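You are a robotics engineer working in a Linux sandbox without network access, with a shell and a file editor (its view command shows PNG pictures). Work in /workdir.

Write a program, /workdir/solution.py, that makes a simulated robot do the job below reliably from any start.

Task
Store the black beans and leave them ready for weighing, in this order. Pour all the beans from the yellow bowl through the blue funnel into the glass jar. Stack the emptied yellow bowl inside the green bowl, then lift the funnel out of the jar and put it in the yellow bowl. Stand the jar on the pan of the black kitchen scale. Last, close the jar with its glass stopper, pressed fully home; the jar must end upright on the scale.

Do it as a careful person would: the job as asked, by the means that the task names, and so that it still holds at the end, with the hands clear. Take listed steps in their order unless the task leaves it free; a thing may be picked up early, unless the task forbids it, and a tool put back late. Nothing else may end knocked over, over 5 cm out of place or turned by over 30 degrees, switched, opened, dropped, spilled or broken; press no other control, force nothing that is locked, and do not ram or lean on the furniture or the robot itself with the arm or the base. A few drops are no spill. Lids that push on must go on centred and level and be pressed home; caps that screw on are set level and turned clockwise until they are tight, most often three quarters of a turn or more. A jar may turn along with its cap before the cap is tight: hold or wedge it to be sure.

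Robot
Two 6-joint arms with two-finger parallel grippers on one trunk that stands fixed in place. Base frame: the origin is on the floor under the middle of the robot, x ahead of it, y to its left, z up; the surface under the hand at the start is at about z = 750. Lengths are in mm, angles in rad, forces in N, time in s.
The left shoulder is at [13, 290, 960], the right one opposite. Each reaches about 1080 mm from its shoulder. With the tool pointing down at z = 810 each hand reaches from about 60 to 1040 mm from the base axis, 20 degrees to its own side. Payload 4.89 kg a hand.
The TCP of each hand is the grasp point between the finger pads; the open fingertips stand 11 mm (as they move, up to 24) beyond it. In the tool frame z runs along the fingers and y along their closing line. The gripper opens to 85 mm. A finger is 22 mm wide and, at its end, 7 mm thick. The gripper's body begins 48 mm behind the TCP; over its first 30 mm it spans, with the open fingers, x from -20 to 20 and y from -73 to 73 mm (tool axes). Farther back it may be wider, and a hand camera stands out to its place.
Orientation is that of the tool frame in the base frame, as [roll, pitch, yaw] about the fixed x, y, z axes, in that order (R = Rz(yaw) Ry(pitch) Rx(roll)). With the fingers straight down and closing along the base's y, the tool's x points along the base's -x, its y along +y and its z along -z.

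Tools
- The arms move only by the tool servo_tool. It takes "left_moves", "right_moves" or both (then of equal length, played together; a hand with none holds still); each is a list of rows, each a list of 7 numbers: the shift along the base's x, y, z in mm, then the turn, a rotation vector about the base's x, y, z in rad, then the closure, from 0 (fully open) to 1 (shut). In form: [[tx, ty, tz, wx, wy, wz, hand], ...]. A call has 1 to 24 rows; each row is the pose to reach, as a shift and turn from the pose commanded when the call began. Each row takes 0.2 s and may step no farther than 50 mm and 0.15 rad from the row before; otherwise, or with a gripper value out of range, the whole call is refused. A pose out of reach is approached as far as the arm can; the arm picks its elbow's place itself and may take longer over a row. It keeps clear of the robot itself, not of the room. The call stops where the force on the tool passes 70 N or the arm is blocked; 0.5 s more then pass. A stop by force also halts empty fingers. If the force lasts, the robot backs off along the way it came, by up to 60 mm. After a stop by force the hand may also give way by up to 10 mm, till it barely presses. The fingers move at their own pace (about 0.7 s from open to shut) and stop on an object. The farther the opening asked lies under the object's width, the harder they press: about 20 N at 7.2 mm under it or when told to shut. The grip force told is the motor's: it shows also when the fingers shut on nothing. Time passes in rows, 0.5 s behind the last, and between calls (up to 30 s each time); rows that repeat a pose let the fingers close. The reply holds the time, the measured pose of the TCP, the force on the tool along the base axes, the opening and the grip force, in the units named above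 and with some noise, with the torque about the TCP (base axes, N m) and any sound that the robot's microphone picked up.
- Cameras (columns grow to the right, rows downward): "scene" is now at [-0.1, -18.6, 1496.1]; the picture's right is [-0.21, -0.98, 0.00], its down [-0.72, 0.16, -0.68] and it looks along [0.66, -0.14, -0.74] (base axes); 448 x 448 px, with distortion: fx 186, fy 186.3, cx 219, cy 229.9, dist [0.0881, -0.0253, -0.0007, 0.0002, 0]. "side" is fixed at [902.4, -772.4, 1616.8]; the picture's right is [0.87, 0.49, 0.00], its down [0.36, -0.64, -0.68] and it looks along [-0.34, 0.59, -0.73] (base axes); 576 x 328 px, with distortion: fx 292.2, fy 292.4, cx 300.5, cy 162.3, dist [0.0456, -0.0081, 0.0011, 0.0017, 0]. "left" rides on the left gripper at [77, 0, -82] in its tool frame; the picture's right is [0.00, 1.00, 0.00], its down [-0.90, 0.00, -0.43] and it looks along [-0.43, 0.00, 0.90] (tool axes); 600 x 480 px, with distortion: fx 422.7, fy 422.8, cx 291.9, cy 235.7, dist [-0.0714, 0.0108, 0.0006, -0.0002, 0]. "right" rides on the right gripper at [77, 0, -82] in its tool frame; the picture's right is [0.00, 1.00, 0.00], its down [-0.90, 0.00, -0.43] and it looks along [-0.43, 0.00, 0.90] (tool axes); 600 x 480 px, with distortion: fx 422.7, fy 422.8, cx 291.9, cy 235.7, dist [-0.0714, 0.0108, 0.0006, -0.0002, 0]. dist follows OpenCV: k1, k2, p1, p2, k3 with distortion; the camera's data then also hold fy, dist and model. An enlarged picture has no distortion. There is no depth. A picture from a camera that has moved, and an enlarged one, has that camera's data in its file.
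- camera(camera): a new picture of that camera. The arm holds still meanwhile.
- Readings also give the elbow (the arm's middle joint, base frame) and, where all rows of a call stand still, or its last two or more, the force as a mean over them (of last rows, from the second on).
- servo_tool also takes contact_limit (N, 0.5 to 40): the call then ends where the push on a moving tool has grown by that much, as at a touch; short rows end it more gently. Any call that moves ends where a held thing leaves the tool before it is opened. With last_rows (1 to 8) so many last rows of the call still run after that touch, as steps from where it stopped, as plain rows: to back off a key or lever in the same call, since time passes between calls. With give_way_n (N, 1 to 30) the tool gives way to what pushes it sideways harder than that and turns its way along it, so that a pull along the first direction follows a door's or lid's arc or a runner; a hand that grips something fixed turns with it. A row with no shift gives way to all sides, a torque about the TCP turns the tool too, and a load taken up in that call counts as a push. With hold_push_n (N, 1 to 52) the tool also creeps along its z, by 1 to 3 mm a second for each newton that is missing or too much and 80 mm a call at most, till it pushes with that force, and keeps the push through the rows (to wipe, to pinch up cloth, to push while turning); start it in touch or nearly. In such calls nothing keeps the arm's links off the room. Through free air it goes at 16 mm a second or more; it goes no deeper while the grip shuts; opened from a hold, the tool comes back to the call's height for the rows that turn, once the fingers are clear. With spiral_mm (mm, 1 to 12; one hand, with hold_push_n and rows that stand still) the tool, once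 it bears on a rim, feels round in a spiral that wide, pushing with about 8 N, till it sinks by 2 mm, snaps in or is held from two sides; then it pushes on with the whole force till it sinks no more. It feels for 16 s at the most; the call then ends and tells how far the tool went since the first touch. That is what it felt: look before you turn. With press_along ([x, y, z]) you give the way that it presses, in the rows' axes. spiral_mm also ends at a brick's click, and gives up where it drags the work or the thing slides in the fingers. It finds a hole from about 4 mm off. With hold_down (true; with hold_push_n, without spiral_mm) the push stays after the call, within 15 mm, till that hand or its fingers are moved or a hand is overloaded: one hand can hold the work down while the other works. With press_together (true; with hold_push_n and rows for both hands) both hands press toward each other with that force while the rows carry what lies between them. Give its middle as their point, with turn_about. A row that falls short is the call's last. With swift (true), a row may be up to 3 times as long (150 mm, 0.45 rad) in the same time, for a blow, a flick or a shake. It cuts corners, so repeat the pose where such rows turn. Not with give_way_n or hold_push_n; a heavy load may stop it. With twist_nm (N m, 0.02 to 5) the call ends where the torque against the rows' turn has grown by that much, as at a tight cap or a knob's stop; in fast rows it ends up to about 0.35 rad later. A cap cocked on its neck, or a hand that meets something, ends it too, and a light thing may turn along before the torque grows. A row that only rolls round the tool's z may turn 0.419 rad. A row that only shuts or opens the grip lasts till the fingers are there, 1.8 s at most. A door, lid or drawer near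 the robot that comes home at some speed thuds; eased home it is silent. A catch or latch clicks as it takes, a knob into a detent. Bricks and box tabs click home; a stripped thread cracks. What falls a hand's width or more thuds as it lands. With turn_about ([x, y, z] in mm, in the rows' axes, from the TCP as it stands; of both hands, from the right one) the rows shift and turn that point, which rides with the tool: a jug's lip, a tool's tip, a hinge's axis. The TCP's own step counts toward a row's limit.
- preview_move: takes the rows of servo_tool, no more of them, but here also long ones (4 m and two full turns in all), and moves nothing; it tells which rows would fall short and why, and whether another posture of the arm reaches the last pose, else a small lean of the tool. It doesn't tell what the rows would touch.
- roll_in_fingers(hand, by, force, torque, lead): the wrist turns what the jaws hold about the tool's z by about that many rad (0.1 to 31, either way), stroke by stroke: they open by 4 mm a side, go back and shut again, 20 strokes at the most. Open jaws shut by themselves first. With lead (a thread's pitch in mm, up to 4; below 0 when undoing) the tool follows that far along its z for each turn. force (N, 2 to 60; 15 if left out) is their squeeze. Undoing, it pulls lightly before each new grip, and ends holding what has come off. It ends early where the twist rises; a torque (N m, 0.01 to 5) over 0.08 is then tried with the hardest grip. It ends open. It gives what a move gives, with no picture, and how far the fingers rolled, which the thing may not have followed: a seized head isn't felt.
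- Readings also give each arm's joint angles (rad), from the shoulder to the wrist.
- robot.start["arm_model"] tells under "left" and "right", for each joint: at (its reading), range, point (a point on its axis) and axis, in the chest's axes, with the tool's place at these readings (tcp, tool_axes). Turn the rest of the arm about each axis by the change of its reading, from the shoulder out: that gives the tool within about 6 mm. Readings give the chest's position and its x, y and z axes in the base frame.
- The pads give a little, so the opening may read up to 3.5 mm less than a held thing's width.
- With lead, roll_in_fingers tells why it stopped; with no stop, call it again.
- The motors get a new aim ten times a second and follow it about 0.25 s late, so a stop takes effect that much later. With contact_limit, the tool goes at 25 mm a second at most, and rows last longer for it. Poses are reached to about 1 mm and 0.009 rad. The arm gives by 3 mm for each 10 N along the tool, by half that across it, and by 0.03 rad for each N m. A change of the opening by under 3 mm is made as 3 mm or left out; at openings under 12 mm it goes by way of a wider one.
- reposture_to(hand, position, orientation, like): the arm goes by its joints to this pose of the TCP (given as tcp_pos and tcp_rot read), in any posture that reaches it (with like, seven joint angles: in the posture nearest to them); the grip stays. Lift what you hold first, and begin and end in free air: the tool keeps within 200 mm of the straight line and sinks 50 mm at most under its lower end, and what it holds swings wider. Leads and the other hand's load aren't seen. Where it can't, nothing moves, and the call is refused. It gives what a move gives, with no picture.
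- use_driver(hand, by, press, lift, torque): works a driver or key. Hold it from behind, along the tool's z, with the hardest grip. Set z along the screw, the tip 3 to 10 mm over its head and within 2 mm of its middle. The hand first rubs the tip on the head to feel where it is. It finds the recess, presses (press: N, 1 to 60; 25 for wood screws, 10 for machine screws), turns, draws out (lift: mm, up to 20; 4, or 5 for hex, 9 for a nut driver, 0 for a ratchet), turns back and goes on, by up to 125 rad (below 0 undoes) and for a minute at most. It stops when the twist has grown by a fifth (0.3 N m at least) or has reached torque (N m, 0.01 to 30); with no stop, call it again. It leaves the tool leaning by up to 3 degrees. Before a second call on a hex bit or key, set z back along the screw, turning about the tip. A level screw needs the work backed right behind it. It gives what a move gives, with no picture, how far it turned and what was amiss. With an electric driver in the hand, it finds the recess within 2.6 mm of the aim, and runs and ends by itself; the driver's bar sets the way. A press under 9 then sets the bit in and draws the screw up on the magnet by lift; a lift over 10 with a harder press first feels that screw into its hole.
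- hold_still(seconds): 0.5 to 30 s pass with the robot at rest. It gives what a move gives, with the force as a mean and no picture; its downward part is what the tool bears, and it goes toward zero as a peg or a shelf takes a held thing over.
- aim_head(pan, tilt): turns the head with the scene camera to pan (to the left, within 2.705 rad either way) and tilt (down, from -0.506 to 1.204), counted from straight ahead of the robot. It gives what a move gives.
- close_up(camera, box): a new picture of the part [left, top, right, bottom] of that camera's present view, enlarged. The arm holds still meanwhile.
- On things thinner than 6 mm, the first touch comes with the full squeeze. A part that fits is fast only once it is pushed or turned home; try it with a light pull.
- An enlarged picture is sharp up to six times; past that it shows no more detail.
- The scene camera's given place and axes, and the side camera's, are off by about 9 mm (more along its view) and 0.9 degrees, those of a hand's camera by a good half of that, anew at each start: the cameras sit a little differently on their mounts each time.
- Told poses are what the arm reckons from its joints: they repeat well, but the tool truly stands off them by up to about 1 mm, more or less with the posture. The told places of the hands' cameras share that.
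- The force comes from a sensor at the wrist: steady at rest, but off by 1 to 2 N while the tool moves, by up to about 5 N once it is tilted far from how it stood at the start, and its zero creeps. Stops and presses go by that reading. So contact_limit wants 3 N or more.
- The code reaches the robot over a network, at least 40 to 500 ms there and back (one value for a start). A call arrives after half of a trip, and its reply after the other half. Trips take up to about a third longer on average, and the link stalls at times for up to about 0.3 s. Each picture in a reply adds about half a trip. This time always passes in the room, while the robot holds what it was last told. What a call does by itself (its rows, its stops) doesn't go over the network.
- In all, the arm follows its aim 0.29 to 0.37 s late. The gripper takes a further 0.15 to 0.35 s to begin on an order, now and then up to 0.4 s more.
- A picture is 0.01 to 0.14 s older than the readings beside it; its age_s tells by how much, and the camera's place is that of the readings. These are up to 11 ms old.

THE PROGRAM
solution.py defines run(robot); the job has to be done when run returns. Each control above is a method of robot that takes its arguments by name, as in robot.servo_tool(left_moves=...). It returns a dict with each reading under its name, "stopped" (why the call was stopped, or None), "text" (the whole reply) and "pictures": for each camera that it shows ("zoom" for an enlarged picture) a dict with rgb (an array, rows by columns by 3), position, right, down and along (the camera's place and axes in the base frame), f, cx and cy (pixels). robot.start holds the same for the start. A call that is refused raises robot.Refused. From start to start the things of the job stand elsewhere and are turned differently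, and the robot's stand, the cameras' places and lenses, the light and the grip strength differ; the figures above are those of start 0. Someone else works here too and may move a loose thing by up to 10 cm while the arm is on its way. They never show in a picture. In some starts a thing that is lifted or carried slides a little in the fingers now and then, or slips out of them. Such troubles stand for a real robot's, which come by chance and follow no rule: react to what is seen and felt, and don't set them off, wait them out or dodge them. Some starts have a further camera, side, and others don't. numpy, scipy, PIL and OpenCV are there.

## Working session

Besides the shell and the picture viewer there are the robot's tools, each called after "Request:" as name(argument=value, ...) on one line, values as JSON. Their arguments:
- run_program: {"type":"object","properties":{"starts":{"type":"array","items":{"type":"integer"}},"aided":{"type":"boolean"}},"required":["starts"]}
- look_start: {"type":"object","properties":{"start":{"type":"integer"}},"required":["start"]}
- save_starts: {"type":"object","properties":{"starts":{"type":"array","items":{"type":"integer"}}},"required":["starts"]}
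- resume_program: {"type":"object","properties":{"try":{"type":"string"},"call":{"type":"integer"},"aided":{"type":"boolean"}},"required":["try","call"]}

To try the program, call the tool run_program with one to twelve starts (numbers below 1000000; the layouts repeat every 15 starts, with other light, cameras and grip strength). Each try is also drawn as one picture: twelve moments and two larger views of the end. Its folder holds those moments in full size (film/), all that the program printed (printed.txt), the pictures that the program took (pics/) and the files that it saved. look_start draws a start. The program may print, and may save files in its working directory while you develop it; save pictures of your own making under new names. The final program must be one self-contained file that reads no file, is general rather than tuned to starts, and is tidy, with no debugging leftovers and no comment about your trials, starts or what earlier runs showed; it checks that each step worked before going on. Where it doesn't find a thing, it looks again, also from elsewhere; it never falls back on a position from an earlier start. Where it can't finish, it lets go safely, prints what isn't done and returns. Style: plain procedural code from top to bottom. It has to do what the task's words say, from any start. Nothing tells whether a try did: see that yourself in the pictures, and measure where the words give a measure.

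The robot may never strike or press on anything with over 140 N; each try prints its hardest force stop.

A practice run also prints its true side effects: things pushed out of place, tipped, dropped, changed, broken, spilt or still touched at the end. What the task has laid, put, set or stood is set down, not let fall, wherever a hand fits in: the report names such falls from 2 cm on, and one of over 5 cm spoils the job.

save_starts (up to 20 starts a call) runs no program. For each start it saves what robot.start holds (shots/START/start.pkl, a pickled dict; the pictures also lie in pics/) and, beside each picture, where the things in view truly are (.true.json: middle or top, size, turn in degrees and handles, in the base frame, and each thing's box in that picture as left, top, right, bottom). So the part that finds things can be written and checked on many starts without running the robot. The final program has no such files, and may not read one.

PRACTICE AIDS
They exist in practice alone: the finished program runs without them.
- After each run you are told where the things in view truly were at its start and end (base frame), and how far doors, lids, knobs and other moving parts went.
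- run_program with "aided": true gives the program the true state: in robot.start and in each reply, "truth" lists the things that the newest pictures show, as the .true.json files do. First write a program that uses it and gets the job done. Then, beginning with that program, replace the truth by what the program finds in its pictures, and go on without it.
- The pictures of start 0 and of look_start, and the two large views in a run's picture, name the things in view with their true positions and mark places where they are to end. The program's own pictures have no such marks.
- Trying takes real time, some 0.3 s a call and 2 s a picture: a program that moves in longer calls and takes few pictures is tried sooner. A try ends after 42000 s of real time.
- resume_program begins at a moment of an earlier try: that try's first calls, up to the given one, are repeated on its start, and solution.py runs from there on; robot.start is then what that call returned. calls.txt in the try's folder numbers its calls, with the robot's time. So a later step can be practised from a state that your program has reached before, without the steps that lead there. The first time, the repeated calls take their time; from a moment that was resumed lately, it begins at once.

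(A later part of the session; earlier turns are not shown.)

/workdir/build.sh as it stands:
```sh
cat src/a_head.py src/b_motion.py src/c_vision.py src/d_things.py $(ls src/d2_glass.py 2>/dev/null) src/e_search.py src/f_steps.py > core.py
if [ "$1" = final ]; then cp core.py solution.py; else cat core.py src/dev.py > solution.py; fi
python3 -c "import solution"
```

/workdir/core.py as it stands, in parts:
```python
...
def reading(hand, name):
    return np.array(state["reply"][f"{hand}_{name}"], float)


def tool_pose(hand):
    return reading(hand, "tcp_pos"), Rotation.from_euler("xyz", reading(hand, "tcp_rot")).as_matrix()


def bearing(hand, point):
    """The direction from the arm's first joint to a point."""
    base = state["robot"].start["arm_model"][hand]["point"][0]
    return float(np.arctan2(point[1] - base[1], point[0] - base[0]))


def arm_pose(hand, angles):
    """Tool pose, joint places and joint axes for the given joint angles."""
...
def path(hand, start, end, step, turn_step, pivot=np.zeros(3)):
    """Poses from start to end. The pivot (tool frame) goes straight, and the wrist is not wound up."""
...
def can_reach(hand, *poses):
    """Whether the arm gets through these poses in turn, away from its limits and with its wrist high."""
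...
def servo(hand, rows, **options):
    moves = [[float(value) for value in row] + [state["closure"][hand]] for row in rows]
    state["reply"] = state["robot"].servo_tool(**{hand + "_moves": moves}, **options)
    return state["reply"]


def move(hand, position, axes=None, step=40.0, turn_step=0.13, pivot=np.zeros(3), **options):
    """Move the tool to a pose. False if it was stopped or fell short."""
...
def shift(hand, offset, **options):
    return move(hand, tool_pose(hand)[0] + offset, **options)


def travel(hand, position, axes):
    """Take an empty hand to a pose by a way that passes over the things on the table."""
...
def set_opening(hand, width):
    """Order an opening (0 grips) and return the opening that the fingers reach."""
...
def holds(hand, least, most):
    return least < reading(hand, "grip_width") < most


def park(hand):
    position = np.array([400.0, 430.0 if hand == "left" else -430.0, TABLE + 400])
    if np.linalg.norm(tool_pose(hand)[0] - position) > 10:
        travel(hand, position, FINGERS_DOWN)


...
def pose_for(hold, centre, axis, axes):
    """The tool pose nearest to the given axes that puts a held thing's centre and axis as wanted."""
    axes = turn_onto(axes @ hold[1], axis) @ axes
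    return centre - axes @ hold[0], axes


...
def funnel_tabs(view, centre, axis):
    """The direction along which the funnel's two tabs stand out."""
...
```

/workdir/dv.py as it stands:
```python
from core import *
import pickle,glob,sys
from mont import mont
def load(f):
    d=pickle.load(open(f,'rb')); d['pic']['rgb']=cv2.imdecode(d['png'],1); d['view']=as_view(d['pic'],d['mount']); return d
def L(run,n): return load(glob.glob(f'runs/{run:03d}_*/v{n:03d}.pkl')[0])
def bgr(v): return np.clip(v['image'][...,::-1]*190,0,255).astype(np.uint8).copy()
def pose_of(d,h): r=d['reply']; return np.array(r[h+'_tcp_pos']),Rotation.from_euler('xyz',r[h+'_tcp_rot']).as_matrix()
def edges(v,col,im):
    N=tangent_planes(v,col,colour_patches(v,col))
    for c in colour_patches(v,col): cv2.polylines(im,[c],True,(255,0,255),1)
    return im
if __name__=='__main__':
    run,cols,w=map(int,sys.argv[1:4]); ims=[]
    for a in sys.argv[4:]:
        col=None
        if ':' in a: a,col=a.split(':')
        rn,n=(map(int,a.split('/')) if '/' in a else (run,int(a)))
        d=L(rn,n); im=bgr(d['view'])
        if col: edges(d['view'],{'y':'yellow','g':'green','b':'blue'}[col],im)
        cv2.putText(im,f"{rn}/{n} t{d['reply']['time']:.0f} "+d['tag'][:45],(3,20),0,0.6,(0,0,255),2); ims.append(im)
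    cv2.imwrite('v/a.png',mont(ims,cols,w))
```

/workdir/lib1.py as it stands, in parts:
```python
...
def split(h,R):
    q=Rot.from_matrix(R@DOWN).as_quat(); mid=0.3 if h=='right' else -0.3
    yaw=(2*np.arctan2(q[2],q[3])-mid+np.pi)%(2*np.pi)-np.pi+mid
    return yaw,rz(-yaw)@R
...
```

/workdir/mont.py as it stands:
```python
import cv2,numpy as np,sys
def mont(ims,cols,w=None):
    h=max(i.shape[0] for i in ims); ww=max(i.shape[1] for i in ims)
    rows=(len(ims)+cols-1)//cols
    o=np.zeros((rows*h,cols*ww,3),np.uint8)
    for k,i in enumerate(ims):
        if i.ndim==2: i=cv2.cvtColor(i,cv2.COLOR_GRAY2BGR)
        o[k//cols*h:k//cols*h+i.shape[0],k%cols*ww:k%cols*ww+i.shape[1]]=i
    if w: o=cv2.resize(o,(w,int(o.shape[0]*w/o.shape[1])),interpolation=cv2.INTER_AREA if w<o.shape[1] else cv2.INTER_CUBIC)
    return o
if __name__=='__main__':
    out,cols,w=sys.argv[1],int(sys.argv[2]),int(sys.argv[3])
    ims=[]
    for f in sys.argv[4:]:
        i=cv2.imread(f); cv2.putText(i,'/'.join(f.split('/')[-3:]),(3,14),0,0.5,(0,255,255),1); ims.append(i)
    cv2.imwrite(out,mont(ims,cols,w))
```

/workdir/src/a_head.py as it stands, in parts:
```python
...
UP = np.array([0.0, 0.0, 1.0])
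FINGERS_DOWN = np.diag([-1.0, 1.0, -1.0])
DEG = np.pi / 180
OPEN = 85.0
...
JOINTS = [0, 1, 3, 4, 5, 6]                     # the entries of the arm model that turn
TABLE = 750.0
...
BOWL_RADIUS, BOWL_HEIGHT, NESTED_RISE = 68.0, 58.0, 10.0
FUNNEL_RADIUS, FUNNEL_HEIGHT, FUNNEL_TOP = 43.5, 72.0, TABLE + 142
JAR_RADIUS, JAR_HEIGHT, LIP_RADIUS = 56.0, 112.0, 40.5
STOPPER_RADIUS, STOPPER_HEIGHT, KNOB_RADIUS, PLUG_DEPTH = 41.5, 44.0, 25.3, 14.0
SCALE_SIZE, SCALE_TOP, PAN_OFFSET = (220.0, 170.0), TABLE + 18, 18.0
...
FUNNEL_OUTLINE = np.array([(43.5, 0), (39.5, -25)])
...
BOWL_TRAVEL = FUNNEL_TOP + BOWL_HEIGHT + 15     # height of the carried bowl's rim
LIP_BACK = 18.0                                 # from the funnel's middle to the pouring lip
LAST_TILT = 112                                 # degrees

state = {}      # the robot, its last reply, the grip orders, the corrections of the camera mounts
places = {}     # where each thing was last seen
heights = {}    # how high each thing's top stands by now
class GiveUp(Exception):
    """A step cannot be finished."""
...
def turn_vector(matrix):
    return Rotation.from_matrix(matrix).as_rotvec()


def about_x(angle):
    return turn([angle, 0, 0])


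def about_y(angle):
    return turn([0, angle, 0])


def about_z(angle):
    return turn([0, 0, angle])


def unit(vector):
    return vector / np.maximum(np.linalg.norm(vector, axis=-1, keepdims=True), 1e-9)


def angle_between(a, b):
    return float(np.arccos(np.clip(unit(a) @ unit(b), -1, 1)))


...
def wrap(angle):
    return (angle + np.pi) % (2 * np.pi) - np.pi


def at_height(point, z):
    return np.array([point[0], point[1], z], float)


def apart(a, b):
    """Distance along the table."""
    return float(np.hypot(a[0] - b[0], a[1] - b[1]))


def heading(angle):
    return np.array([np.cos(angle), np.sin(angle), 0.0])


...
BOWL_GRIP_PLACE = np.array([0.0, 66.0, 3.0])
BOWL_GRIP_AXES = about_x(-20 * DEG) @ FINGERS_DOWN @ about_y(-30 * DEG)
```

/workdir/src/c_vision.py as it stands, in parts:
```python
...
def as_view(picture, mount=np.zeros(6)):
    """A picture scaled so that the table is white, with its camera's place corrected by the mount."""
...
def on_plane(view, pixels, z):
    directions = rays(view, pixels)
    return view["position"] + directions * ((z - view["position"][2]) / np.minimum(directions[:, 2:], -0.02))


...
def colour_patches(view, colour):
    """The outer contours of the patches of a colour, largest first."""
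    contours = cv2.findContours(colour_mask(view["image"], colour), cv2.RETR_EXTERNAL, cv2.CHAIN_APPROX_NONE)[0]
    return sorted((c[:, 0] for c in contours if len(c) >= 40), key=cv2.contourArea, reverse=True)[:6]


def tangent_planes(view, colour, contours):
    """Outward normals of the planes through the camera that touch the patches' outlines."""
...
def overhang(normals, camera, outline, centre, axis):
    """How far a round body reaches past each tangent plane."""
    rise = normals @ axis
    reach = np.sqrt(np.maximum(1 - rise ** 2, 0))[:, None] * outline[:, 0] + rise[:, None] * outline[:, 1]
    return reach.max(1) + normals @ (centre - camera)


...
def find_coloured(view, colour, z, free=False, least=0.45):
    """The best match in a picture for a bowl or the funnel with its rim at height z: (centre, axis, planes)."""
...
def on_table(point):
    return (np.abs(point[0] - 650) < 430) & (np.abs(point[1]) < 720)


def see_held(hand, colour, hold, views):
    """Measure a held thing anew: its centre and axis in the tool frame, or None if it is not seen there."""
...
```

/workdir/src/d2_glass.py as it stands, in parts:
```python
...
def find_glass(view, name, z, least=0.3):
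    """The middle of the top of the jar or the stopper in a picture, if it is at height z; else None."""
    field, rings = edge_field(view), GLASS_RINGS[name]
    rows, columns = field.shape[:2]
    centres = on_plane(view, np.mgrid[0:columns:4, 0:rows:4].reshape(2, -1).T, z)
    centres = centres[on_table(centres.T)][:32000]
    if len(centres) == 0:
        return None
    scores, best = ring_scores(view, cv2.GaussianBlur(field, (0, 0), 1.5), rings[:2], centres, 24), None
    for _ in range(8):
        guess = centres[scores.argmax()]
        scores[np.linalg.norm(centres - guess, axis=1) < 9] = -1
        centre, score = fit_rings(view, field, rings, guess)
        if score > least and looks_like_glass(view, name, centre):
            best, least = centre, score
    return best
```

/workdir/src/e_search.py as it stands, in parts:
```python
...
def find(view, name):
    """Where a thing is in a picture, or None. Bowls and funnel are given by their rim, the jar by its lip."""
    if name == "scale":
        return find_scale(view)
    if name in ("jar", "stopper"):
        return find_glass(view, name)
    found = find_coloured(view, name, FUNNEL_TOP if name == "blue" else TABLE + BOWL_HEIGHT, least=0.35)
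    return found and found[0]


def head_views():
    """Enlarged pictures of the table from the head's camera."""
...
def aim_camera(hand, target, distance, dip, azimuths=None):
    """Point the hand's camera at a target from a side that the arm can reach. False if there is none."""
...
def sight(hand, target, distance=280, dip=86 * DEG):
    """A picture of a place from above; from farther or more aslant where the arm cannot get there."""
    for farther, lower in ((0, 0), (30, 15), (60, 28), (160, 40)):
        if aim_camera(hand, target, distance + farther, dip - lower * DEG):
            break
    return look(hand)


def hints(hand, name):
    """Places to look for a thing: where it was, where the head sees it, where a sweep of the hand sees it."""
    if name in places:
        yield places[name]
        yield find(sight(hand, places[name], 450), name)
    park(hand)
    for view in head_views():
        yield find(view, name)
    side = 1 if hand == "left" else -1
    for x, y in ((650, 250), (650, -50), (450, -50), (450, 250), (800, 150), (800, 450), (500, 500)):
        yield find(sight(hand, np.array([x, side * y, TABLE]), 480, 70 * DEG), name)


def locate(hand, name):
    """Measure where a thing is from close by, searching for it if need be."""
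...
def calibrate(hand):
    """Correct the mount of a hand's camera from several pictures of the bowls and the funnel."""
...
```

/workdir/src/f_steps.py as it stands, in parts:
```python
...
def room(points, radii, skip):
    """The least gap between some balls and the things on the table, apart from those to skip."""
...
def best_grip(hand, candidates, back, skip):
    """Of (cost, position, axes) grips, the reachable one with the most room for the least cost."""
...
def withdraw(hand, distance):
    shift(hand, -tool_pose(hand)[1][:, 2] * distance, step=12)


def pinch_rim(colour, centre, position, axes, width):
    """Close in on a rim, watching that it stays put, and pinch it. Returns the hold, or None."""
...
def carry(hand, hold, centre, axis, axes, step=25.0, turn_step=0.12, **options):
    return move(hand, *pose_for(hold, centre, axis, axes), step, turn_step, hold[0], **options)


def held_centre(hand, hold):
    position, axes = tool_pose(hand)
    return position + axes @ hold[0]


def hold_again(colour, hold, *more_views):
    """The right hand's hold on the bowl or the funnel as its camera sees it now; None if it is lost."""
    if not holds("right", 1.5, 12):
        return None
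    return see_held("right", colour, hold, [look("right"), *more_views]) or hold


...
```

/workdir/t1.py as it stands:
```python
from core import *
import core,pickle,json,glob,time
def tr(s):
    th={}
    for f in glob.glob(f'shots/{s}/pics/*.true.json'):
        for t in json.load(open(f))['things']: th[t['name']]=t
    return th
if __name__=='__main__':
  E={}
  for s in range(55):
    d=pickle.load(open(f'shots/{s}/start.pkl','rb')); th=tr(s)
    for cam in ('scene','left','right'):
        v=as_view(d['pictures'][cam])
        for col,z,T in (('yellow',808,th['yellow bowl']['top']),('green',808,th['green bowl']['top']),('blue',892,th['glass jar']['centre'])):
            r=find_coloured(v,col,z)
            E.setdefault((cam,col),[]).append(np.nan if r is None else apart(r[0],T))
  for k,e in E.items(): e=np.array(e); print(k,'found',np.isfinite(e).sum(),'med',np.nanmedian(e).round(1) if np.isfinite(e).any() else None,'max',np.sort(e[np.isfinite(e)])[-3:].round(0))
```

```bash
cd /workdir && python3 - <<'E'
p='/workdir/src/e_search.py'; s=open(p).read()
s=s.replace('''        return find_glass(view, name)
    found = find_coloured(view, name, FUNNEL_TOP if name == "blue" else TABLE + BOWL_HEIGHT, least=0.35)
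''','''        return find_glass(view, name, heights[name])
    found = find_coloured(view, name, heights[name], least=0.35)
''')
s=s.replace('''def hints(hand, name):''','''def watch(hand, target, azimuths):
    """Set a hand's camera where it sees, from the side, what the other hand does at a target."""
    for distance, dip in ((330, 48), (420, 45), (520, 40)):
        if aim_camera(hand, target, distance, dip * DEG, azimuths):
            return look(hand)
    raise GiveUp(f"the {hand} camera cannot get a view of the work")


def hints(hand, name):''')
open(p,'w').write(s)
p='/workdir/src/d2_glass.py'; s=open(p).read()
s=s.replace('''    centres = centres[on_table(centres.T)][:32000]
''','''    centres = centres[on_table(centres.T) & (unit(view["position"] - centres)[:, 2] > 0.58)][:32000]
''')
open(p,'w').write(s)

p='/workdir/src/f_steps.py'; s=open(p).read()
head=s[:s.index('def hold_again')]
rest='''def pinches():
    return holds("right", 1.5, 12)


# ---------------------------------------------------------------- the yellow bowl

def bowl_grips(centre, liked_yaw):
    return [(3 * abs(wrap(yaw - liked_yaw)), centre + about_z(yaw) @ BOWL_GRIP_PLACE, about_z(yaw) @ BOWL_GRIP_AXES)
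            for yaw in np.arange(24) * 15 * DEG]


def bowl_hold(hold, left_view):
    """The right hand's hold on the bowl as both hands' cameras see it now; None if the bowl is lost."""
    if not pinches():
        return None
    return see_held("right", "yellow", hold, [left_view, look("right")]) or hold


def take_bowl():
    """Pinch the yellow bowl's rim and lift the bowl above everything else. Returns the hold."""
    for _ in range(6):
        centre = locate("right", "yellow")
        grips = bowl_grips(centre, bearing("right", centre) + 70 * DEG)
        position, axes = best_grip("right", grips, 60, ["yellow"])
        hold = pinch_rim("yellow", centre, position, axes, 30)
        if hold is None:
            continue
        away = unit(at_height(centre - places["blue"], 0)) * (apart(centre, places["blue"]) < 150)
        if shift("right", 8 * away + 8 * UP, step=5) and shift("right", 12 * away + 12 * UP, step=8) and pinches():
            if carry("right", hold, at_height(held_centre("right", hold), BOWL_TRAVEL), UP, axes, 20) and pinches():
                return hold
        if pinches():
            raise GiveUp("the yellow bowl could not be lifted")
    raise GiveUp("the yellow bowl could not be gripped")


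def pour_target(direction, tilt, back=0.0):
    """Centre, axis and tool axes for the bowl, tilted with its lip in the funnel's mouth."""
    frame = about_z(direction) @ about_y(tilt)
    height = np.interp(tilt / DEG, [0, 15, 30, 45, 55, 68, 80, 90, 112], [73, 58, 40, 23, 13, 4, -1, -4.5, -5.5])
    lip = places["blue"] - heading(direction) * (LIP_BACK + back) + UP * (height + back)
    return lip - frame[:, 0] * BOWL_RADIUS, frame[:, 2], frame @ BOWL_GRIP_AXES


def pour_direction(hold):
    for offset in (108, 100, 92, 116, 84):
        direction = bearing("right", places["blue"]) + offset * DEG
        tilts = np.array([0, 30, 60, 90, LAST_TILT]) * DEG
        if can_reach("right", *(pose_for(hold, *pour_target(direction, tilt)) for tilt in tilts)):
            return direction
    raise GiveUp("the funnel is out of reach for pouring")


def funnel_stays(view):
    normals = tangent_planes(view, "blue", colour_patches(view, "blue"))
    return np.sum(np.abs(overhang(normals, view["position"], FUNNEL_OUTLINE, places["blue"], UP)) < 4) > 25


def beans_seen(view, centre):
    """Whether dark spots show inside the yellow bowl; the finger on its rim is not counted."""
    spots = 0
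    for contour in colour_patches(view, "yellow")[:1]:
        inside = cv2.drawContours(np.zeros(view["image"].shape[:2], np.uint8), [contour], -1, 1, cv2.FILLED)
        dark = cv2.GaussianBlur(view["image"][..., 0], (0, 0), 0.8) < 0.33
        spots = np.sum(dark & (cv2.erode(inside, np.ones((7, 7), np.uint8)) > 0))
    return spots * (np.linalg.norm(centre - view["position"]) / view["lens"][0, 0]) ** 2 > 10


def tilt_bowl(hold, direction):
    """Tilt the bowl slowly over the funnel and back. Returns the hold and whether the bowl is empty."""
    for tilt in (30, 50, 62, 70, 76, 81, 86, 91, 97, 104, LAST_TILT):
        carry("right", hold, *pour_target(direction, tilt * DEG), 15, 0.006 if tilt > 62 else 0.04)
        view = look("left")
        hold = bowl_hold(hold, view)
        if hold is None:
            return None, False
        if not funnel_stays(view):
            break
    for back in (80, 50):
        if back <= tilt:
            carry("right", hold, *pour_target(direction, back * DEG, 8), 20, 0.1)
    empty = not beans_seen(look("left"), held_centre("right", hold))
    for back in (25, 0):
        carry("right", hold, *pour_target(direction, back * DEG, 8), 25, 0.1)
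    return hold if pinches() else None, empty


def pour_beans():
    """Pour the beans through the funnel. Returns the hold on the emptied bowl, if it is still held."""
    hold = None
    for _ in range(6):
        if hold is None:
            park("left")
            locate("right", "blue")
            hold = take_bowl()
        direction = pour_direction(hold)
        carry("right", hold, *pour_target(direction, 0))
        view = watch("left", places["blue"], direction + np.array([135, 147, 160]) * DEG)
        hold = bowl_hold(hold, view)
        if hold is None:
            continue
        funnel = find(view, "blue")
        if funnel is None or apart(funnel, places["blue"]) > 4:
            carry("right", hold, *pour_target(direction, 0, 110))
            locate("left", "blue")
            park("left")
            continue
        hold, empty = tilt_bowl(hold, direction)
        if empty:
            park("left")
            return hold
    raise GiveUp("the bowl could not be emptied")


def lower_into_green(hold):
    """Carry the yellow bowl over the green one, lower it until the finger nears the rim, and let go."""
    for _ in range(5):
        green = places["green"]
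        carry("right", hold, at_height(held_centre("right", hold), BOWL_TRAVEL), UP, tool_pose("right")[1])
        _, axes = best_grip("right", bowl_grips(green + 20 * UP, bearing("right", green) + 70 * DEG), 60,
                            ["yellow", "green"])
        carry("right", hold, at_height(green, BOWL_TRAVEL), UP, axes)
        view = watch("left", green + 40 * UP, bearing("left", green) + np.array([-25, -10, 5]) * DEG)
        hold = bowl_hold(hold, view)
        if hold is None:
            return
        for rise in (90, 55):
            seen = find(view, "green")
            if seen is None or apart(seen, green) > 8:
                break
            carry("right", hold, seen + rise * UP, UP, axes, 15)
            view = look("left") if rise > 60 else view
            hold = bowl_hold(hold, view) if rise > 60 else hold
            if hold is None:
                return
        else:
            places["green"] = seen
            lean = axes @ BOWL_GRIP_AXES.T @ about_x(5 * DEG)[:, 2]
            carry("right", hold, seen + 20 * UP, lean, axes, 8, contact_limit=4)
            set_opening("right", 16)
            withdraw("right", 60)
            return
        if seen is None:
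            carry("right", hold, at_height(green, BOWL_TRAVEL), UP, axes)
            carry("right", hold, at_height(green, BOWL_TRAVEL) - 200 * heading(bearing("right", green)), UP, axes)
            seen = locate("left", "green")
        places["green"] = seen
        park("left")
    raise GiveUp("the green bowl could not be reached")


def nested():
    """Whether the yellow bowl is seen sitting in the green one."""
    park("left")
    set_opening("right", OPEN)
    found = find_coloured(sight("right", places["green"], 290, 68 * DEG), "yellow", TABLE + BOWL_HEIGHT, free=True)
    if not found:
        return False
    places["yellow"] = found[0]
    rise = found[0][2] - TABLE - BOWL_HEIGHT
    return apart(found[0], places["green"]) < 15 and 4 < rise < NESTED_RISE + 9 and found[1][2] > np.cos(15 * DEG)


def stack_bowls(hold):
    for _ in range(4):
        lower_into_green(hold or take_bowl())
        if nested():
            heights["yellow"] = places["yellow"][2]
            return
        hold = None
    raise GiveUp("the yellow bowl does not sit in the green one")


# ---------------------------------------------------------------- the funnel

def take_funnel():
    """Pinch the funnel's rim between its tabs and lift it out of the jar. Returns the hold, or None."""
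    centre = locate("right", "blue")
    tabs = funnel_tabs(state["view"], centre, UP)
    grips = []
    for side in np.array([90, -90, 75, -75, 105, -105]) * DEG:
        frame = about_z(np.arctan2(tabs[1], tabs[0]) + side)
        for flip in (90, -90):
            axes = frame @ about_y(6 * DEG) @ about_z(flip * DEG) @ FINGERS_DOWN
            cost = 20 * abs(np.cos(side)) + 3 * (frame[:, 0] @ heading(bearing("right", centre)))
            grips.append((cost, centre + frame @ [FUNNEL_RADIUS - 1, 0, 5], axes))
    hold = pinch_rim("blue", centre, *best_grip("right", grips, 60, ["blue", "jar"]), 26)
    if hold is None:
        return None
    places["jar"] = at_height(centre, heights["jar"])
    shift("right", 62 * UP, step=10)
    return hold if pinches() else None


def lower_into_yellow(hold):
    """Carry the funnel over the stacked bowls, lower it until it touches, and let go."""
    axes = tool_pose("right")[1]
    for _ in range(5):
        bowl = places["yellow"]
        for centre in (at_height(held_centre("right", hold), FUNNEL_TOP + 62), at_height(bowl, FUNNEL_TOP + 62),
                       bowl + (FUNNEL_HEIGHT + 25) * UP):
            if not carry("right", hold, centre, UP, axes) and not pinches():
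                return
        found = find_coloured(look("right"), "yellow", bowl[2], least=0.25)
        if found and apart(found[0], bowl) < 12:
            places["yellow"], floor = found[0], found[0] - (BOWL_HEIGHT - 5) * UP
            carry("right", hold, floor + (FUNNEL_HEIGHT + 30) * UP, UP, axes, 12)
            carry("right", hold, floor + (FUNNEL_HEIGHT - 8) * UP, UP, axes, 3, contact_limit=3)
            set_opening("right", 22)
            shift("right", 60 * UP, step=10)
            return
        if found:
            places["yellow"] = found[0]
        else:
            carry("right", hold, at_height(bowl, FUNNEL_TOP + 62) - 200 * heading(bearing("right", bowl)), UP, axes)
            locate("left", "yellow")
            park("left")
    raise GiveUp("the yellow bowl could not be reached")


def funnel_in_bowl():
    """Whether the funnel is seen inside the yellow bowl's rim."""
    set_opening("right", OPEN)
    view = sight("right", places["yellow"], 330)
    found = find_coloured(view, "yellow", heights["yellow"], least=0.25)
    patches = colour_patches(view, "blue")
    if not found or not patches or cv2.contourArea(patches[0]) < 1500:
        return False
    places["yellow"] = places["green"] = found[0]
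    middle = on_plane(view, patches[0].mean(0), heights["yellow"])[0]
    if apart(middle, found[0]) > 45:
        return False
    places["blue"] = found[0] + 25 * UP
    return True


def move_funnel():
    for _ in range(5):
        hold = take_funnel()
        if hold:
            lower_into_yellow(hold)
            if funnel_in_bowl():
                return
    raise GiveUp("the funnel is not in the yellow bowl")


# ---------------------------------------------------------------- the jar

def grip_glass(hand, name, depth, radius):
    """Come down on a glass thing, watching that it stays put, and grip it across its top."""
    top = locate(hand, name)
    grips = [(4 * abs(wrap(yaw)), top - depth * UP, about_z(yaw) @ FINGERS_DOWN) for yaw in np.arange(12) * 30 * DEG]
    position, axes = best_grip(hand, grips, 60, [name])
    travel(hand, top + 48 * UP, axes)
    seen = find(look(hand), name)
    if seen is None or apart(seen, top) > 6:
        return False
    position = position + axes[:, 1] * (axes[:, 1] @ (seen - top))
    if move(hand, position, axes, contact_limit=4) and abs(set_opening(hand, 0) - 2 * radius) < 4:
        return True
    set_opening(hand, OPEN)
    withdraw(hand, 50)
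    return False


def move_jar():
    for _ in range(5):
        pan = locate("right", "scale")
        if not grip_glass("right", "jar", JAR_GRIP, LIP_RADIUS):
            continue
        start = tool_pose("right")[0]
        way = np.linspace(at_height(start, SCALE_TOP + 20), at_height(pan, SCALE_TOP + 20), 30)
        clear = room(way, JAR_RADIUS, ["jar"]) > 12
        level = (SCALE_TOP + 22 if clear else TABLE + 115) + JAR_HEIGHT - JAR_GRIP
        if move("right", at_height(start, level), step=8) and move("right", at_height(pan, level), step=20):
            move("right", pan + (22 + JAR_HEIGHT - JAR_GRIP) * UP, step=10)
            look("right")
            watch("left", pan, bearing("left", pan) + np.array([-45, -30, -15]) * DEG)
            shift("right", -30 * UP, step=3, contact_limit=4)
        places["jar"] = at_height(tool_pose("right")[0], SCALE_TOP + JAR_HEIGHT)
        set_opening("right", OPEN)
        withdraw("right", 50)
        park("left")
        heights["jar"] = SCALE_TOP + JAR_HEIGHT
        if apart(locate("right", "jar"), locate("right", "scale")) < 25:
            return
    raise GiveUp("the jar does not stand on the scale")


# ---------------------------------------------------------------- the stopper

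def close_jar():
    for _ in range(5):
        park("right")
        if not grip_glass("left", "stopper", STOPPER_GRIP, KNOB_RADIUS):
            continue
        look("left")
        lip = places["jar"]
        hover = lip + (STOPPER_HEIGHT - STOPPER_GRIP + 28) * UP
        move("left", at_height(tool_pose("left")[0], hover[2]), step=15)
        look("left")
        if not move("left", hover, step=25):
            continue
        watch("right", lip + 20 * UP, np.array([90, 75, 60]) * DEG)
        look("left")
        shift("left", -20 * UP, step=10)
        shift("left", -30 * UP, step=2, contact_limit=6)
        look("right")
        for push in (15, 30, 50):
            if "snap" in servo("left", np.zeros((10, 6)), hold_push_n=push)["text"]:
                break
        set_opening("left", OPEN)
        withdraw("left", 50)
        look("left")
        look("right")
        return


def run(robot):
    state.update(robot=robot, reply=robot.start, closure={"left": 0.0, "right": 0.0},
                 mount={"left": np.zeros(6), "right": np.zeros(6)})
    places.clear()
    heights.update(yellow=TABLE + BOWL_HEIGHT, green=TABLE + BOWL_HEIGHT, blue=FUNNEL_TOP, jar=TABLE + JAR_HEIGHT,
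                   stopper=TABLE + STOPPER_HEIGHT)
    try:
        for view in head_views():
            for name in ("yellow", "green", "blue", "scale", "stopper"):
                found = find(view, name)
                if found is not None:
                    places[name] = found
        park("right")
        calibrate("left")
        park("left")
        calibrate("right")
        locate("right", "green")
        stack_bowls(pour_beans())
        move_funnel()
        move_jar()
        close_jar()
    except GiveUp as trouble:
        print("Not done:", trouble)
    park("left")
    park("right")
'''
open(p,'w').write(head+rest)
p='/workdir/src/a_head.py'; s=open(p).read()
s=s.replace('''LAST_TILT = 112''','''JAR_GRIP, STOPPER_GRIP = 5.0, 2.0               # from the top down to the TCP
LAST_TILT = 112''')
open(p,'w').write(s)
E
cat > src/dev.py <<'E'


# ================= practice only =================
import pickle as _pk, time as _time, sys as _sys
_T={'n':0,'truth':{}, 'first':{},'rel':{}}
_K={'yellow':'yellow bowl','green':'green bowl','blue':'glass jar','jar':'glass jar','stopper':'glass stopper','scale':'kitchen scale pan'}
def _note(r):
    for t in r.get('truth') or []:
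        n=t['name']
        if n=='bowl': continue
        _T['truth'][n]=t
        c=np.array(t.get('centre',t.get('top')),float)
        if n not in list(_K.values())+['funnel']: continue
        held=None
        for h in ('left','right'):
            p,R=tool_pose(h)
            if state['closure'][h]>0.99 and holds(h,1.5,84) and np.linalg.norm(c-p)<100 and n in ({'left':['glass stopper'],'right':['glass jar'] if holds(h,60,84) else ['yellow bowl'] if 'funnel' not in _stack() else ['funnel']}[h]): held=R.T@(c-p)
        if held is not None:
            if n not in _T['rel'] or np.linalg.norm(held-_T['rel'][n])>2.2: _log('INHAND v%d'%(_T['n']+1),n,held,'tilt',t.get('tilt')); _T['rel'][n]=held
            _T['first'].pop(n,None); continue
        if n not in _T['first'] and _T['rel'].pop(n,None) is not None: _log('PUT v%d'%(_T['n']+1),n,c,'tilt',t.get('tilt'))
        if n in _T['first'] and np.linalg.norm(c-_T['first'][n])>3: _log('MOVED v%d'%(_T['n']+1),n,_T['first'][n],'->',c,'tilt',t.get('tilt'),_stack())
        _T['first'][n]=c
    _T['bowls']=[t for t in r.get('truth') or [] if t['name']=='bowl']
def _log(*a):
    print('%.0f'%state['reply']['time'],*[np.round(x,1).tolist() if isinstance(x,np.ndarray) else round(x,2) if isinstance(x,float) else x for x in a])
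def _stack():
    f=_sys._getframe(1); o=[]
    while f and f.f_code.co_name!='run': o.append(f.f_code.co_name+('' if 'name' not in f.f_locals else ':'+str(f.f_locals['name']))); f=f.f_back
    return '<'.join(x for x in o if not x.startswith(('_','<','look','move<','servo')))
def _save(r,p,hand,mount):
    _note(r); _T['n']+=1
    _pk.dump(dict(pic={k:v for k,v in p.items() if k!='rgb'},png=cv2.imencode('.png',p['rgb'])[1],mount=mount,truth=r.get('truth'),known=dict(_T['truth']),reply={k:v for k,v in state['reply'].items() if k not in('pictures','arm_model','text','truth')},tag=_stack(),hand=hand,places=dict(places),heights=dict(heights)),open('v%03d.pkl'%_T['n'],'wb'))
def look(hand):
    r=state['robot'].camera(camera=hand); p=r['pictures'][hand]; _save(r,p,hand,state['mount'][hand])
    return as_view(p,state['mount'][hand])
def _true(name):
    t=_T['truth'].get(_K[name]); return None if t is None else np.array(t.get('centre',t.get('top')))
def _wrap(n,after):
    f=globals().get(n)
    if f is None: return
    def _g(*a,**k):
        r=f(*a,**k); after(r,*a,**k); return r
    globals()[n]=_g
_wrap('locate',lambda r,h,n:_log('locate v%d'%_T['n'],h,n,r,'err',None if _true(n) is None else (r-_true(n))[:2]))
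_wrap('fit_mount',lambda r,s:_log('mount',r[0]*[1,1,1,1000,1000,1000],'agree',float(r[1]),len(s)))
def _held(r,hand,colour,hold,views):
    if r is None: return _log('held not seen v%d'%_T['n'],colour)
    p,R=tool_pose(hand); c,a=p+R@r[0],R@r[1]; e=None; bad=False
    if colour=='yellow' and _T.get('bowls'):
        t=min(_T['bowls'],key=lambda t:np.linalg.norm(t['centre']-c)); e=(c-29*a-t['centre']).round(1).tolist(),t['tilt']; bad=np.linalg.norm(e[0])>2
    if bad or np.linalg.norm(r[0]-hold[0])>1.5 or angle_between(r[1],hold[1])>1.5*DEG: _log('held v%d'%_T['n'],colour,r[0],r[1]*57.3,'tilt %.1f'%(np.arccos(a[2])/DEG),'err',e,'w',state['reply'][hand+'_grip_width'])
_wrap('see_held',_held)
def _srv(r,hand,rows,**o):
    h=[l for l in r['text'].split('\n') if 'heard' in l]
    st=(r['stopped'] or '').replace('the force on the tool changed by as much as was asked','TOUCH').split('; the commanded')[0]
    if r['stopped'] or h or 'hold_push_n' in o: _log('servo',st[:150],o.get('hold_push_n',''),h,r[hand+'_tcp_pos'],r[hand+'_wrist_force'],'w',r[hand+'_grip_width'],_stack())
_wrap('servo',_srv)
_wrap('move',lambda r,h,p,*a,**k: None if r or state['reply']['stopped'] else _log('SHORT',h,np.array(p),tool_pose(h)[0],_stack()))
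_wrap('set_opening',lambda r,h,w: _log('grip',h,r) if w==0 else None)
for _n in ('nested','beans_seen','funnel_in_bowl'):
    _wrap(_n,lambda r,*a,_n=_n,**k:_log(_n,'v%d'%_T['n'],'->',r))
_wrap('funnel_stays',lambda r,*a: None if r else _log('FUNNEL NOT STAYING'))
_stack_bowls=stack_bowls
def stack_bowls(hold):
    _stack_bowls(hold); sight('right',places['blue'],480,80*DEG); _log('spill view v%d'%_T['n'])
_run=run
def run(robot):
    t=_time.time(); state['reply']=robot.start; state['closure']={'left':0,'right':0}; _note(robot.start); _run(robot); print('real',round(_time.time()-t),'pics',_T['n'])
E
sh build.sh
```

```text
(no output)
```

Request:
run_program(starts=[1,2,3,4], aided=true)

```text
start 1: the program ran to its end; ended at 91 s after 51 calls; force stops 0; side effects: none; picture: runs/009_start1/film.png
truly, at the start (base frame, mm): bowl middle [605.0, 35.0, 779.0], turned 90.0 degrees; glass jar middle [730.0, 24.0, 806.0], turned 85.0 degrees; green bowl top [637.0, -165.0, 755.0], turned 71.0 degrees; funnel middle [730.0, 20.0, 856.0], turned 90.0 degrees; yellow bowl top [605.0, 35.0, 755.0], turned 90.0 degrees; kitchen scale pan top [427.0, 2.0, 768.0], turned 180.0 degrees; bowl middle [637.0, -165.0, 779.0], turned 71.0 degrees; kitchen scale middle [427.0, 20.0, 759.0], turned 180.0 degrees
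truly, at the end (base frame, mm): bowl middle [605.0, 35.0, 779.0], turned 90.0 degrees; glass jar middle [730.0, 24.0, 806.0], turned 85.0 degrees; green bowl top [637.0, -165.0, 755.0], turned 71.0 degrees; funnel middle [730.0, 20.0, 856.0], turned 90.0 degrees; yellow bowl top [605.0, 35.0, 755.0], turned 90.0 degrees; kitchen scale pan top [427.0, 2.0, 768.0], turned 180.0 degrees
truly, parts that move: kitchen scale tare button slides from 0 (shut) to 2 (open) mm: -0 at the start, -0 to -0 on the way, -0 at the end
8 locate v2 left yellow [600.6, 32.1, 808.0] err [-4.4, -2.9]
32 mount [1.6, 1.6, 7.8, -2.0, 8.0, 9.3] agree 0.29 15
34 locate v9 left yellow [603.8, 41.3, 808.0] err [-1.2, 6.3]
58 mount [1.4, 1.4, 7.7, -2.5, 8.5, 9.9] agree 0.19 17
60 locate v16 left yellow [603.7, 41.1, 808.0] err [-1.3, 6.1]
85 mount [1.2, 1.3, 7.8, -2.6, 8.9, 10.2] agree 0.19 16
Not done: the left camera's pictures do not agree
real 84 pics 22

start 2: the program ran to its end; ended at 133 s after 71 calls; force stops 0; side effects: yellow bowl tipped; yellow bowl is still touched; picture: runs/009_start2/film.png
truly, at the start (base frame, mm): bowl middle [632.0, 78.0, 779.0], turned 145.0 degrees; glass jar middle [673.0, -151.0, 806.0], turned 85.0 degrees; green bowl top [563.0, -353.0, 755.0], turned 135.0 degrees; funnel middle [673.0, -155.0, 856.0], turned 90.0 degrees; yellow bowl top [632.0, 78.0, 755.0], turned 145.0 degrees; kitchen scale pan top [370.0, -173.0, 768.0], turned -180.0 degrees; bowl middle [563.0, -353.0, 779.0], turned 135.0 degrees; kitchen scale tare button middle [315.0, -69.0, 769.0], slid to -0.0 (shut 0.0, open 2.0)
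truly, at the end (base frame, mm): bowl middle [378.0, -483.0, 1103.0], turned 44.0 degrees; glass jar middle [673.0, -151.0, 806.0], turned 85.0 degrees; green bowl top [563.0, -353.0, 755.0], turned 135.0 degrees; funnel middle [673.0, -155.0, 856.0], turned 90.0 degrees; yellow bowl top [366.0, -475.0, 1084.0], turned 44.0 degrees; kitchen scale pan top [370.0, -173.0, 768.0], turned -180.0 degrees; bowl middle [563.0, -353.0, 779.0], turned 135.0 degrees
truly, parts that move: kitchen scale tare button slides from 0 (shut) to 2 (open) mm: -0 at the start, -0 to -0 on the way, -0 at the end
6 locate v1 left yellow [632.1, 82.7, 808.0] err [0.1, 4.7]
29 mount [-2.3, 0.3, 6.1, 2.6, -6.3, 9.6] agree 0.41 8
39 locate v8 right yellow [631.2, 78.5, 808.0] err [-0.8, 0.5]
63 mount [1.0, -1.0, 6.0, -0.4, -2.6, -14.2] agree 0.22 10
65 locate v15 right yellow [631.8, 78.4, 808.0] err [-0.2, 0.4]
90 mount [1.2, -0.9, 5.5, -0.1, -3.1, -5.9] agree 0.47 9
96 locate v23 right green [562.7, -353.4, 808.0] err [-0.3, -0.4]
99 locate v24 right blue [672.3, -150.6, 892.0] err [-0.7, 0.4]
101 locate v25 right yellow [631.5, 77.8, 808.0] err [-0.5, -0.2]
122 grip right 5.8
Not done: the funnel is out of reach for pouring
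real 124 pics 27

start 3: the program ran to its end; ended at 104 s after 54 calls; force stops 0; side effects: yellow bowl is still touched; picture: runs/009_start3/film.png
truly, at the start (base frame, mm): bowl middle [598.0, -86.0, 779.0], turned 90.0 degrees; glass jar middle [723.0, -97.0, 806.0], turned 85.0 degrees; green bowl top [595.0, -360.0, 755.0], turned -10.0 degrees; funnel middle [723.0, -101.0, 856.0], turned 90.0 degrees; yellow bowl top [598.0, -86.0, 755.0], turned 90.0 degrees; kitchen scale pan top [420.0, -119.0, 768.0], turned 180.0 degrees; bowl middle [595.0, -360.0, 779.0], turned -10.0 degrees; kitchen scale middle [420.0, -101.0, 759.0], turned 180.0 degrees
truly, at the end (base frame, mm): bowl middle [379.0, -482.0, 1103.0], turned -13.0 degrees; glass jar middle [723.0, -97.0, 806.0], turned 85.0 degrees; green bowl top [595.0, -360.0, 755.0], turned -10.0 degrees; funnel middle [723.0, -101.0, 856.0], turned 90.0 degrees; yellow bowl top [366.0, -474.0, 1083.0], turned -13.0 degrees; kitchen scale pan top [420.0, -119.0, 768.0], turned 180.0 degrees; bowl middle [595.0, -360.0, 779.0], turned -10.0 degrees
truly, parts that move: kitchen scale tare button slides from 0 (shut) to 2 (open) mm: -0 at the start, -0 to -0 on the way, -0 at the end
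6 locate v1 left yellow [600.0, -84.6, 808.0] err [2.0, 1.4]
29 mount [-1.9, -1.6, 7.5, 8.9, -0.7, 5.8] agree 0.33 15
39 locate v8 right yellow [596.5, -83.6, 808.0] err [-1.5, 2.4]
61 mount [-3.0, -0.6, 1.4, -8.3, -1.2, 1.3] agree 0.34 12
65 locate v15 right green [595.5, -361.1, 808.0] err [0.5, -1.1]
69 locate v16 right blue [722.7, -97.7, 892.0] err [-0.3, -0.7]
72 locate v17 right yellow [598.4, -87.0, 808.0] err [0.4, -1.0]
92 grip right 4.0
Not done: the funnel is out of reach for pouring
real 100 pics 19

start 4: the program ran to its end; ended at 94 s after 54 calls; force stops 0; side effects: yellow bowl tipped; yellow bowl is still touched; picture: runs/009_start4/film.png
truly, at the start (base frame, mm): bowl middle [608.0, -15.0, 779.0], turned 90.0 degrees; glass jar middle [733.0, -26.0, 806.0], turned 85.0 degrees; green bowl top [760.0, -188.0, 755.0], turned 2.0 degrees; funnel middle [733.0, -30.0, 856.0], turned 90.0 degrees; yellow bowl top [608.0, -15.0, 755.0], turned 90.0 degrees; kitchen scale pan top [430.0, -48.0, 768.0], turned -180.0 degrees
truly, at the end (base frame, mm): bowl middle [378.0, -481.0, 1102.0], turned -12.0 degrees; glass jar middle [733.0, -26.0, 806.0], turned 85.0 degrees; green bowl top [760.0, -188.0, 755.0], turned 2.0 degrees; funnel middle [733.0, -30.0, 856.0], turned 90.0 degrees; yellow bowl top [366.0, -473.0, 1083.0], turned -12.0 degrees; kitchen scale pan top [430.0, -48.0, 768.0], turned -180.0 degrees
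truly, parts that move: kitchen scale tare button slides from 0 (shut) to 2 (open) mm: -0 at the start, -0 to -0 on the way, -0 at the end
6 locate v1 left yellow [607.0, -12.5, 808.0] err [-1.0, 2.5]
26 mount [-2.3, 0.9, 3.0, -0.0, -1.1, -3.5] agree 0.45 15
36 locate v8 right yellow [612.4, -12.4, 808.0] err [4.4, 2.6]
56 mount [-4.2, -6.0, -5.4, -4.1, 5.9, -1.1] agree 0.4 15
59 locate v15 right green [758.9, -188.4, 808.0] err [-1.1, -0.4]
62 locate v16 right blue [731.6, -26.2, 892.0] err [-1.4, -0.2]
64 locate v17 right yellow [606.6, -15.2, 808.0] err [-1.4, -0.2]
82 grip right 4.0
Not done: the funnel is out of reach for pouring
real 91 pics 19
```

```bash
cd /workdir && cat kin.py | head -60; cat > t7.py <<'E'
from dv import *
import types,core
def fake(start,d):
    st=pickle.load(open(f'shots/{start}/start.pkl','rb'))
    state.update(robot=types.SimpleNamespace(start=st),reply=d['reply'] if d else st)
    places.clear()
    if d: places.update(d['places'])
def ik(hand,*poses):
    limits = np.array(state["robot"].start["arm_model"][hand]["range"])[JOINTS]
    angles, start = reading(hand, "joint angles")[JOINTS], tool_pose(hand)
    print(limits.T)
    for end in poses:
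        for position, axes in path(hand, start, end, 120, 0.5):
            for _ in range(25):
                now, now_axes, points, directions = arm_pose(hand, angles)
                error = np.r_[(position - now) / 300, turn_vector(axes @ now_axes.T)]
                if np.linalg.norm(error) < 0.004: break
                jacobian = np.vstack([np.cross(directions, now - points).T / 300, directions.T])
                change = np.linalg.solve(jacobian.T @ jacobian + 1e-4 * np.eye(6), jacobian.T @ error)
                angles = np.clip(angles + change * min(1, 0.4 / np.abs(change).max()), *limits.T)
            else: print('FAIL')
        print(angles.round(2),points[3:,2].round(),np.sin(angles[4]).round(2))
        start = end
if __name__=='__main__':
    d=load('runs/009_start4/v019.pkl'); fake(4,d); print(reading('right','joint angles'))
    hold=BOWL_GRIP_AXES.T@-BOWL_GRIP_PLACE,BOWL_GRIP_AXES.T@UP
    direction=bearing('right',places['blue'])+108*DEG
    ik('right',*(pose_for(hold,*pour_target(direction,t*DEG)) for t in (0,30,60,90,112)))
E
python3 t7.py
```

```text
import numpy as np, pickle
from lib1 import *
st=pickle.load(open('shots/0/start.pkl','rb'))
J=[0,1,3,4,5,6]
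def rod(a,t):
    K=np.array([[0,-a[2],a[1]],[a[2],0,-a[0]],[-a[1],a[0],0]]); return np.eye(3)+np.sin(t)*K+(1-np.cos(t))*K@K
def fk(h,q):
    m=st['arm_model'][h]; R=np.array(st['chest axes']).T; t=np.array(st['chest position'],float); P=[];A=[]
    for j,a in zip(J,q):
        ax=np.array(m['axis'][j]); ax/=np.linalg.norm(ax); pt=np.array(m['point'][j])
        P.append(R@pt+t); A.append(R@ax)
        Q=rod(ax,a-m['at'][j]); t=t+R@(pt-Q@pt); R=R@Q
    return R@m['tcp']+t, R@np.array(m['tool_axes']).T, np.array(P), np.array(A)
def ik(h,p,R,q):
    m=st['arm_model'][h]; lim=np.array(m['range'])[J]; q=np.array(q,float)
    for i in range(40):
        p0,R0,P,A=fk(h,q); e=np.r_[(p-p0)/300,logr(R@R0.T)]
        if np.linalg.norm(e)<1e-3: return q
        Jm=np.vstack([np.cross(A,p0-P).T/300,A.T])
        dq=np.linalg.solve(Jm.T@Jm+1e-4*np.eye(6),Jm.T@e); dq*=min(1,0.4/np.abs(dq).max())
        q=np.clip(q+dq,lim[:,0],lim[:,1])
    return None
def q0(h): return np.array(st['arm_model'][h]['at'])[J]
[ 0.25   0.543  0.     2.122  3.007  1.042 -1.588]
[[-2.96706 -1.65806  0.03491 -1.15192 -2.96706 -3.05433]
 [ 2.96706  1.95477  2.86234  4.76475  2.96706  3.05433]]
[ 0.03  0.67  1.18  1.66  0.98 -2.54] [1184. 1184. 1083.] 0.83
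[ 0.16  0.52  1.45  2.18  1.36 -2.41] [1178. 1178. 1104.] 0.98
[ 0.34  0.5   1.67  2.68  1.83 -2.4 ] [1116. 1116. 1081.] 0.97
[ 0.52  0.66  1.75  3.23  2.32 -2.58] [1003. 1003. 1026.] 0.73
[ 0.62  0.92  1.63  3.81  2.59 -3.01] [892. 892. 971.] 0.53
```

```bash
cd /workdir && cat > t8.py <<'E'
from t7 import *
from t1 import tr
def solve(hand,poses):
    limits = np.array(state["robot"].start["arm_model"][hand]["range"])[JOINTS]
    angles, start = reading(hand, "joint angles")[JOINTS], tool_pose(hand); out=[]
    for end in poses:
        for position, axes in path(hand, start, end, 120, 0.5):
            for _ in range(25):
                now, now_axes, points, directions = arm_pose(hand, angles)
                error = np.r_[(position - now) / 300, turn_vector(axes @ now_axes.T)]
                if np.linalg.norm(error) < 0.004: break
                jacobian = np.vstack([np.cross(directions, now - points).T / 300, directions.T])
                change = np.linalg.solve(jacobian.T @ jacobian + 1e-4 * np.eye(6), jacobian.T @ error)
                angles = angles + change * min(1, 0.4 / np.abs(change).max())
            else: return None
        out.append((angles,points[3:,2].min())); start=end
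    return out
fake(0,None)
for lean in (30,40):
  core.BOWL_GRIP_AXES=G=about_x(-20 * DEG) @ FINGERS_DOWN @ about_y(-lean * DEG)
  hold=G.T@-BOWL_GRIP_PLACE,G.T@UP
  for jar in ((673,-207),(673,24),(773,-207),(773,24),(600,-100),(860,-50)):
    places['blue']=np.array([*jar,892.]); s=''
    for off in (76,84,92,100,108,116):
        direction=bearing('right',places['blue'])+off*DEG
        o=solve('right',[pose_for(hold,*pour_target(direction,t*DEG)) for t in (0,30,60,90,112)])
        s+=' | --' if o is None else ' | %d: q6 %.2f/%.2f q3 %.2f s%.2f z%.0f'%(off,o[0][0][5],o[-1][0][5],min(a[2] for a,_ in o),min(np.sin(a[4]) for a,_ in o),o[-1][1])
    print(lean,jar,s)
E
python3 t8.py
```

```text
30 (673, -207)  | 76: q6 -2.01/-0.91 q3 1.65 s0.22 z971 | 84: q6 -2.19/-1.64 q3 1.89 s0.16 z971 | 92: q6 -2.36/-2.46 q3 1.85 s0.22 z919 | 100: q6 -2.52/-2.83 q3 1.73 s0.35 z898 | 108: q6 -2.66/-3.00 q3 1.61 s0.51 z892 | 116: q6 -2.80/-3.09 q3 1.48 s0.66 z890
30 (673, 24)  | 76: q6 -1.88/-1.03 q3 1.32 s0.20 z971 | 84: q6 -2.06/-1.85 q3 1.57 s0.16 z971 | 92: q6 -2.24/-2.56 q3 1.55 s0.24 z912 | 100: q6 -2.41/-2.86 q3 1.41 s0.37 z896 | 108: q6 -2.56/-3.01 q3 1.26 s0.52 z891 | 116: q6 -2.71/-3.09 q3 1.10 s0.67 z890
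30 (773, -207)  | 76: q6 -1.89/-1.02 q3 1.37 s0.20 z971 | 84: q6 -2.07/-1.83 q3 1.61 s0.16 z971 | 92: q6 -2.25/-2.55 q3 1.59 s0.24 z913 | 100: q6 -2.42/-2.86 q3 1.45 s0.37 z896 | 108: q6 -2.57/-3.01 q3 1.31 s0.52 z892 | 116: q6 -2.72/-3.09 q3 1.15 s0.67 z890
30 (773, 24)  | 76: q6 -1.80/-1.11 q3 1.00 s0.19 z971 | 84: q6 -1.99/-1.97 q3 1.26 s0.16 z961 | 92: q6 -2.17/-2.61 q3 1.26 s0.25 z909 | 100: q6 -2.34/-2.88 q3 1.10 s0.39 z896 | 108: q6 -2.50/-3.01 q3 0.92 s0.53 z891 | 116: q6 -2.65/-3.10 q3 0.67 s0.67 z890
30 (600, -100)  | 76: q6 -2.04/-0.89 q3 1.71 s0.23 z971 | 84: q6 -2.22/-1.59 q3 1.95 s0.16 z971 | 92: q6 -2.39/-2.43 q3 1.90 s0.21 z921 | 100: q6 -2.55/-2.82 q3 1.79 s0.34 z898 | 108: q6 -2.69/-2.99 q3 1.67 s0.50 z892 | 116: q6 -2.82/-3.09 q3 1.54 s0.66 z890
30 (860, -50)  | 76: q6 -1.77/-1.15 q3 0.78 s0.19 z971 | 84: q6 -1.96/-2.01 q3 1.07 s0.17 z956 | 92: q6 -2.14/-2.62 q3 1.09 s0.26 z908 | 100: q6 -2.31/-2.88 q3 0.91 s0.39 z895 | 108: q6 -2.47/-3.02 q3 0.67 s0.54 z891 | 116: q6 -2.63/-3.10 q3 0.29 s0.68 z890
40 (673, -207)  | 76: q6 -2.16/-1.24 q3 1.70 s0.36 z995 | 84: q6 -2.35/-1.66 q3 1.87 s0.33 z995 | 92: q6 -2.51/-2.12 q3 1.78 s0.35 z989 | 100: q6 -2.66/-2.49 q3 1.64 s0.44 z961 | 108: q6 -2.80/-2.74 q3 1.49 s0.56 z946 | 116: q6 -2.92/-2.91 q3 1.34 s0.69 z939
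40 (673, 24)  | 76: q6 -1.99/-1.31 q3 1.36 s0.35 z995 | 84: q6 -2.20/-1.75 q3 1.55 s0.33 z995 | 92: q6 -2.38/-2.20 q3 1.47 s0.36 z983 | 100: q6 -2.55/-2.53 q3 1.31 s0.45 z958 | 108: q6 -2.70/-2.76 q3 1.13 s0.57 z945 | 116: q6 -2.83/-2.91 q3 0.92 s0.69 z939
40 (773, -207)  | 76: q6 -2.01/-1.31 q3 1.41 s0.35 z995 | 84: q6 -2.21/-1.74 q3 1.59 s0.33 z995 | 92: q6 -2.39/-2.19 q3 1.51 s0.36 z983 | 100: q6 -2.56/-2.53 q3 1.35 s0.45 z958 | 108: q6 -2.71/-2.75 q3 1.18 s0.57 z945 | 116: q6 -2.84/-2.91 q3 0.98 s0.69 z939
40 (773, 24)  | 76: q6 -1.90/-1.36 q3 1.03 s0.34 z995 | 84: q6 -2.11/-1.80 q3 1.24 s0.33 z995 | 92: q6 -2.30/-2.24 q3 1.19 s0.37 z979 | 100: q6 -2.48/-2.55 q3 0.98 s0.46 z957 | 108: q6 -2.64/-2.77 q3 0.73 s0.58 z945 | 116: q6 -2.78/-2.91 q3 0.34 s0.70 z939
40 (600, -100)  | 76: q6 -2.20/-1.22 q3 1.76 s0.36 z995 | 84: q6 -2.38/-1.64 q3 1.93 s0.33 z995 | 92: q6 -2.54/-2.10 q3 1.83 s0.35 z991 | 100: q6 -2.69/-2.48 q3 1.69 s0.43 z961 | 108: q6 -2.82/-2.73 q3 1.55 s0.55 z946 | 116: q6 -2.93/-2.91 q3 1.41 s0.69 z939
40 (860, -50)  | 76: q6 -1.86/-1.38 q3 0.81 s0.34 z995 | 84: q6 -2.07/-1.83 q3 1.06 s0.33 z995 | 92: q6 -2.26/-2.25 q3 1.01 s0.37 z978 | 100: q6 -2.45/-2.56 q3 0.76 s0.47 z956 | 108: q6 -2.61/-2.77 q3 0.40 s0.58 z945 | --
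```

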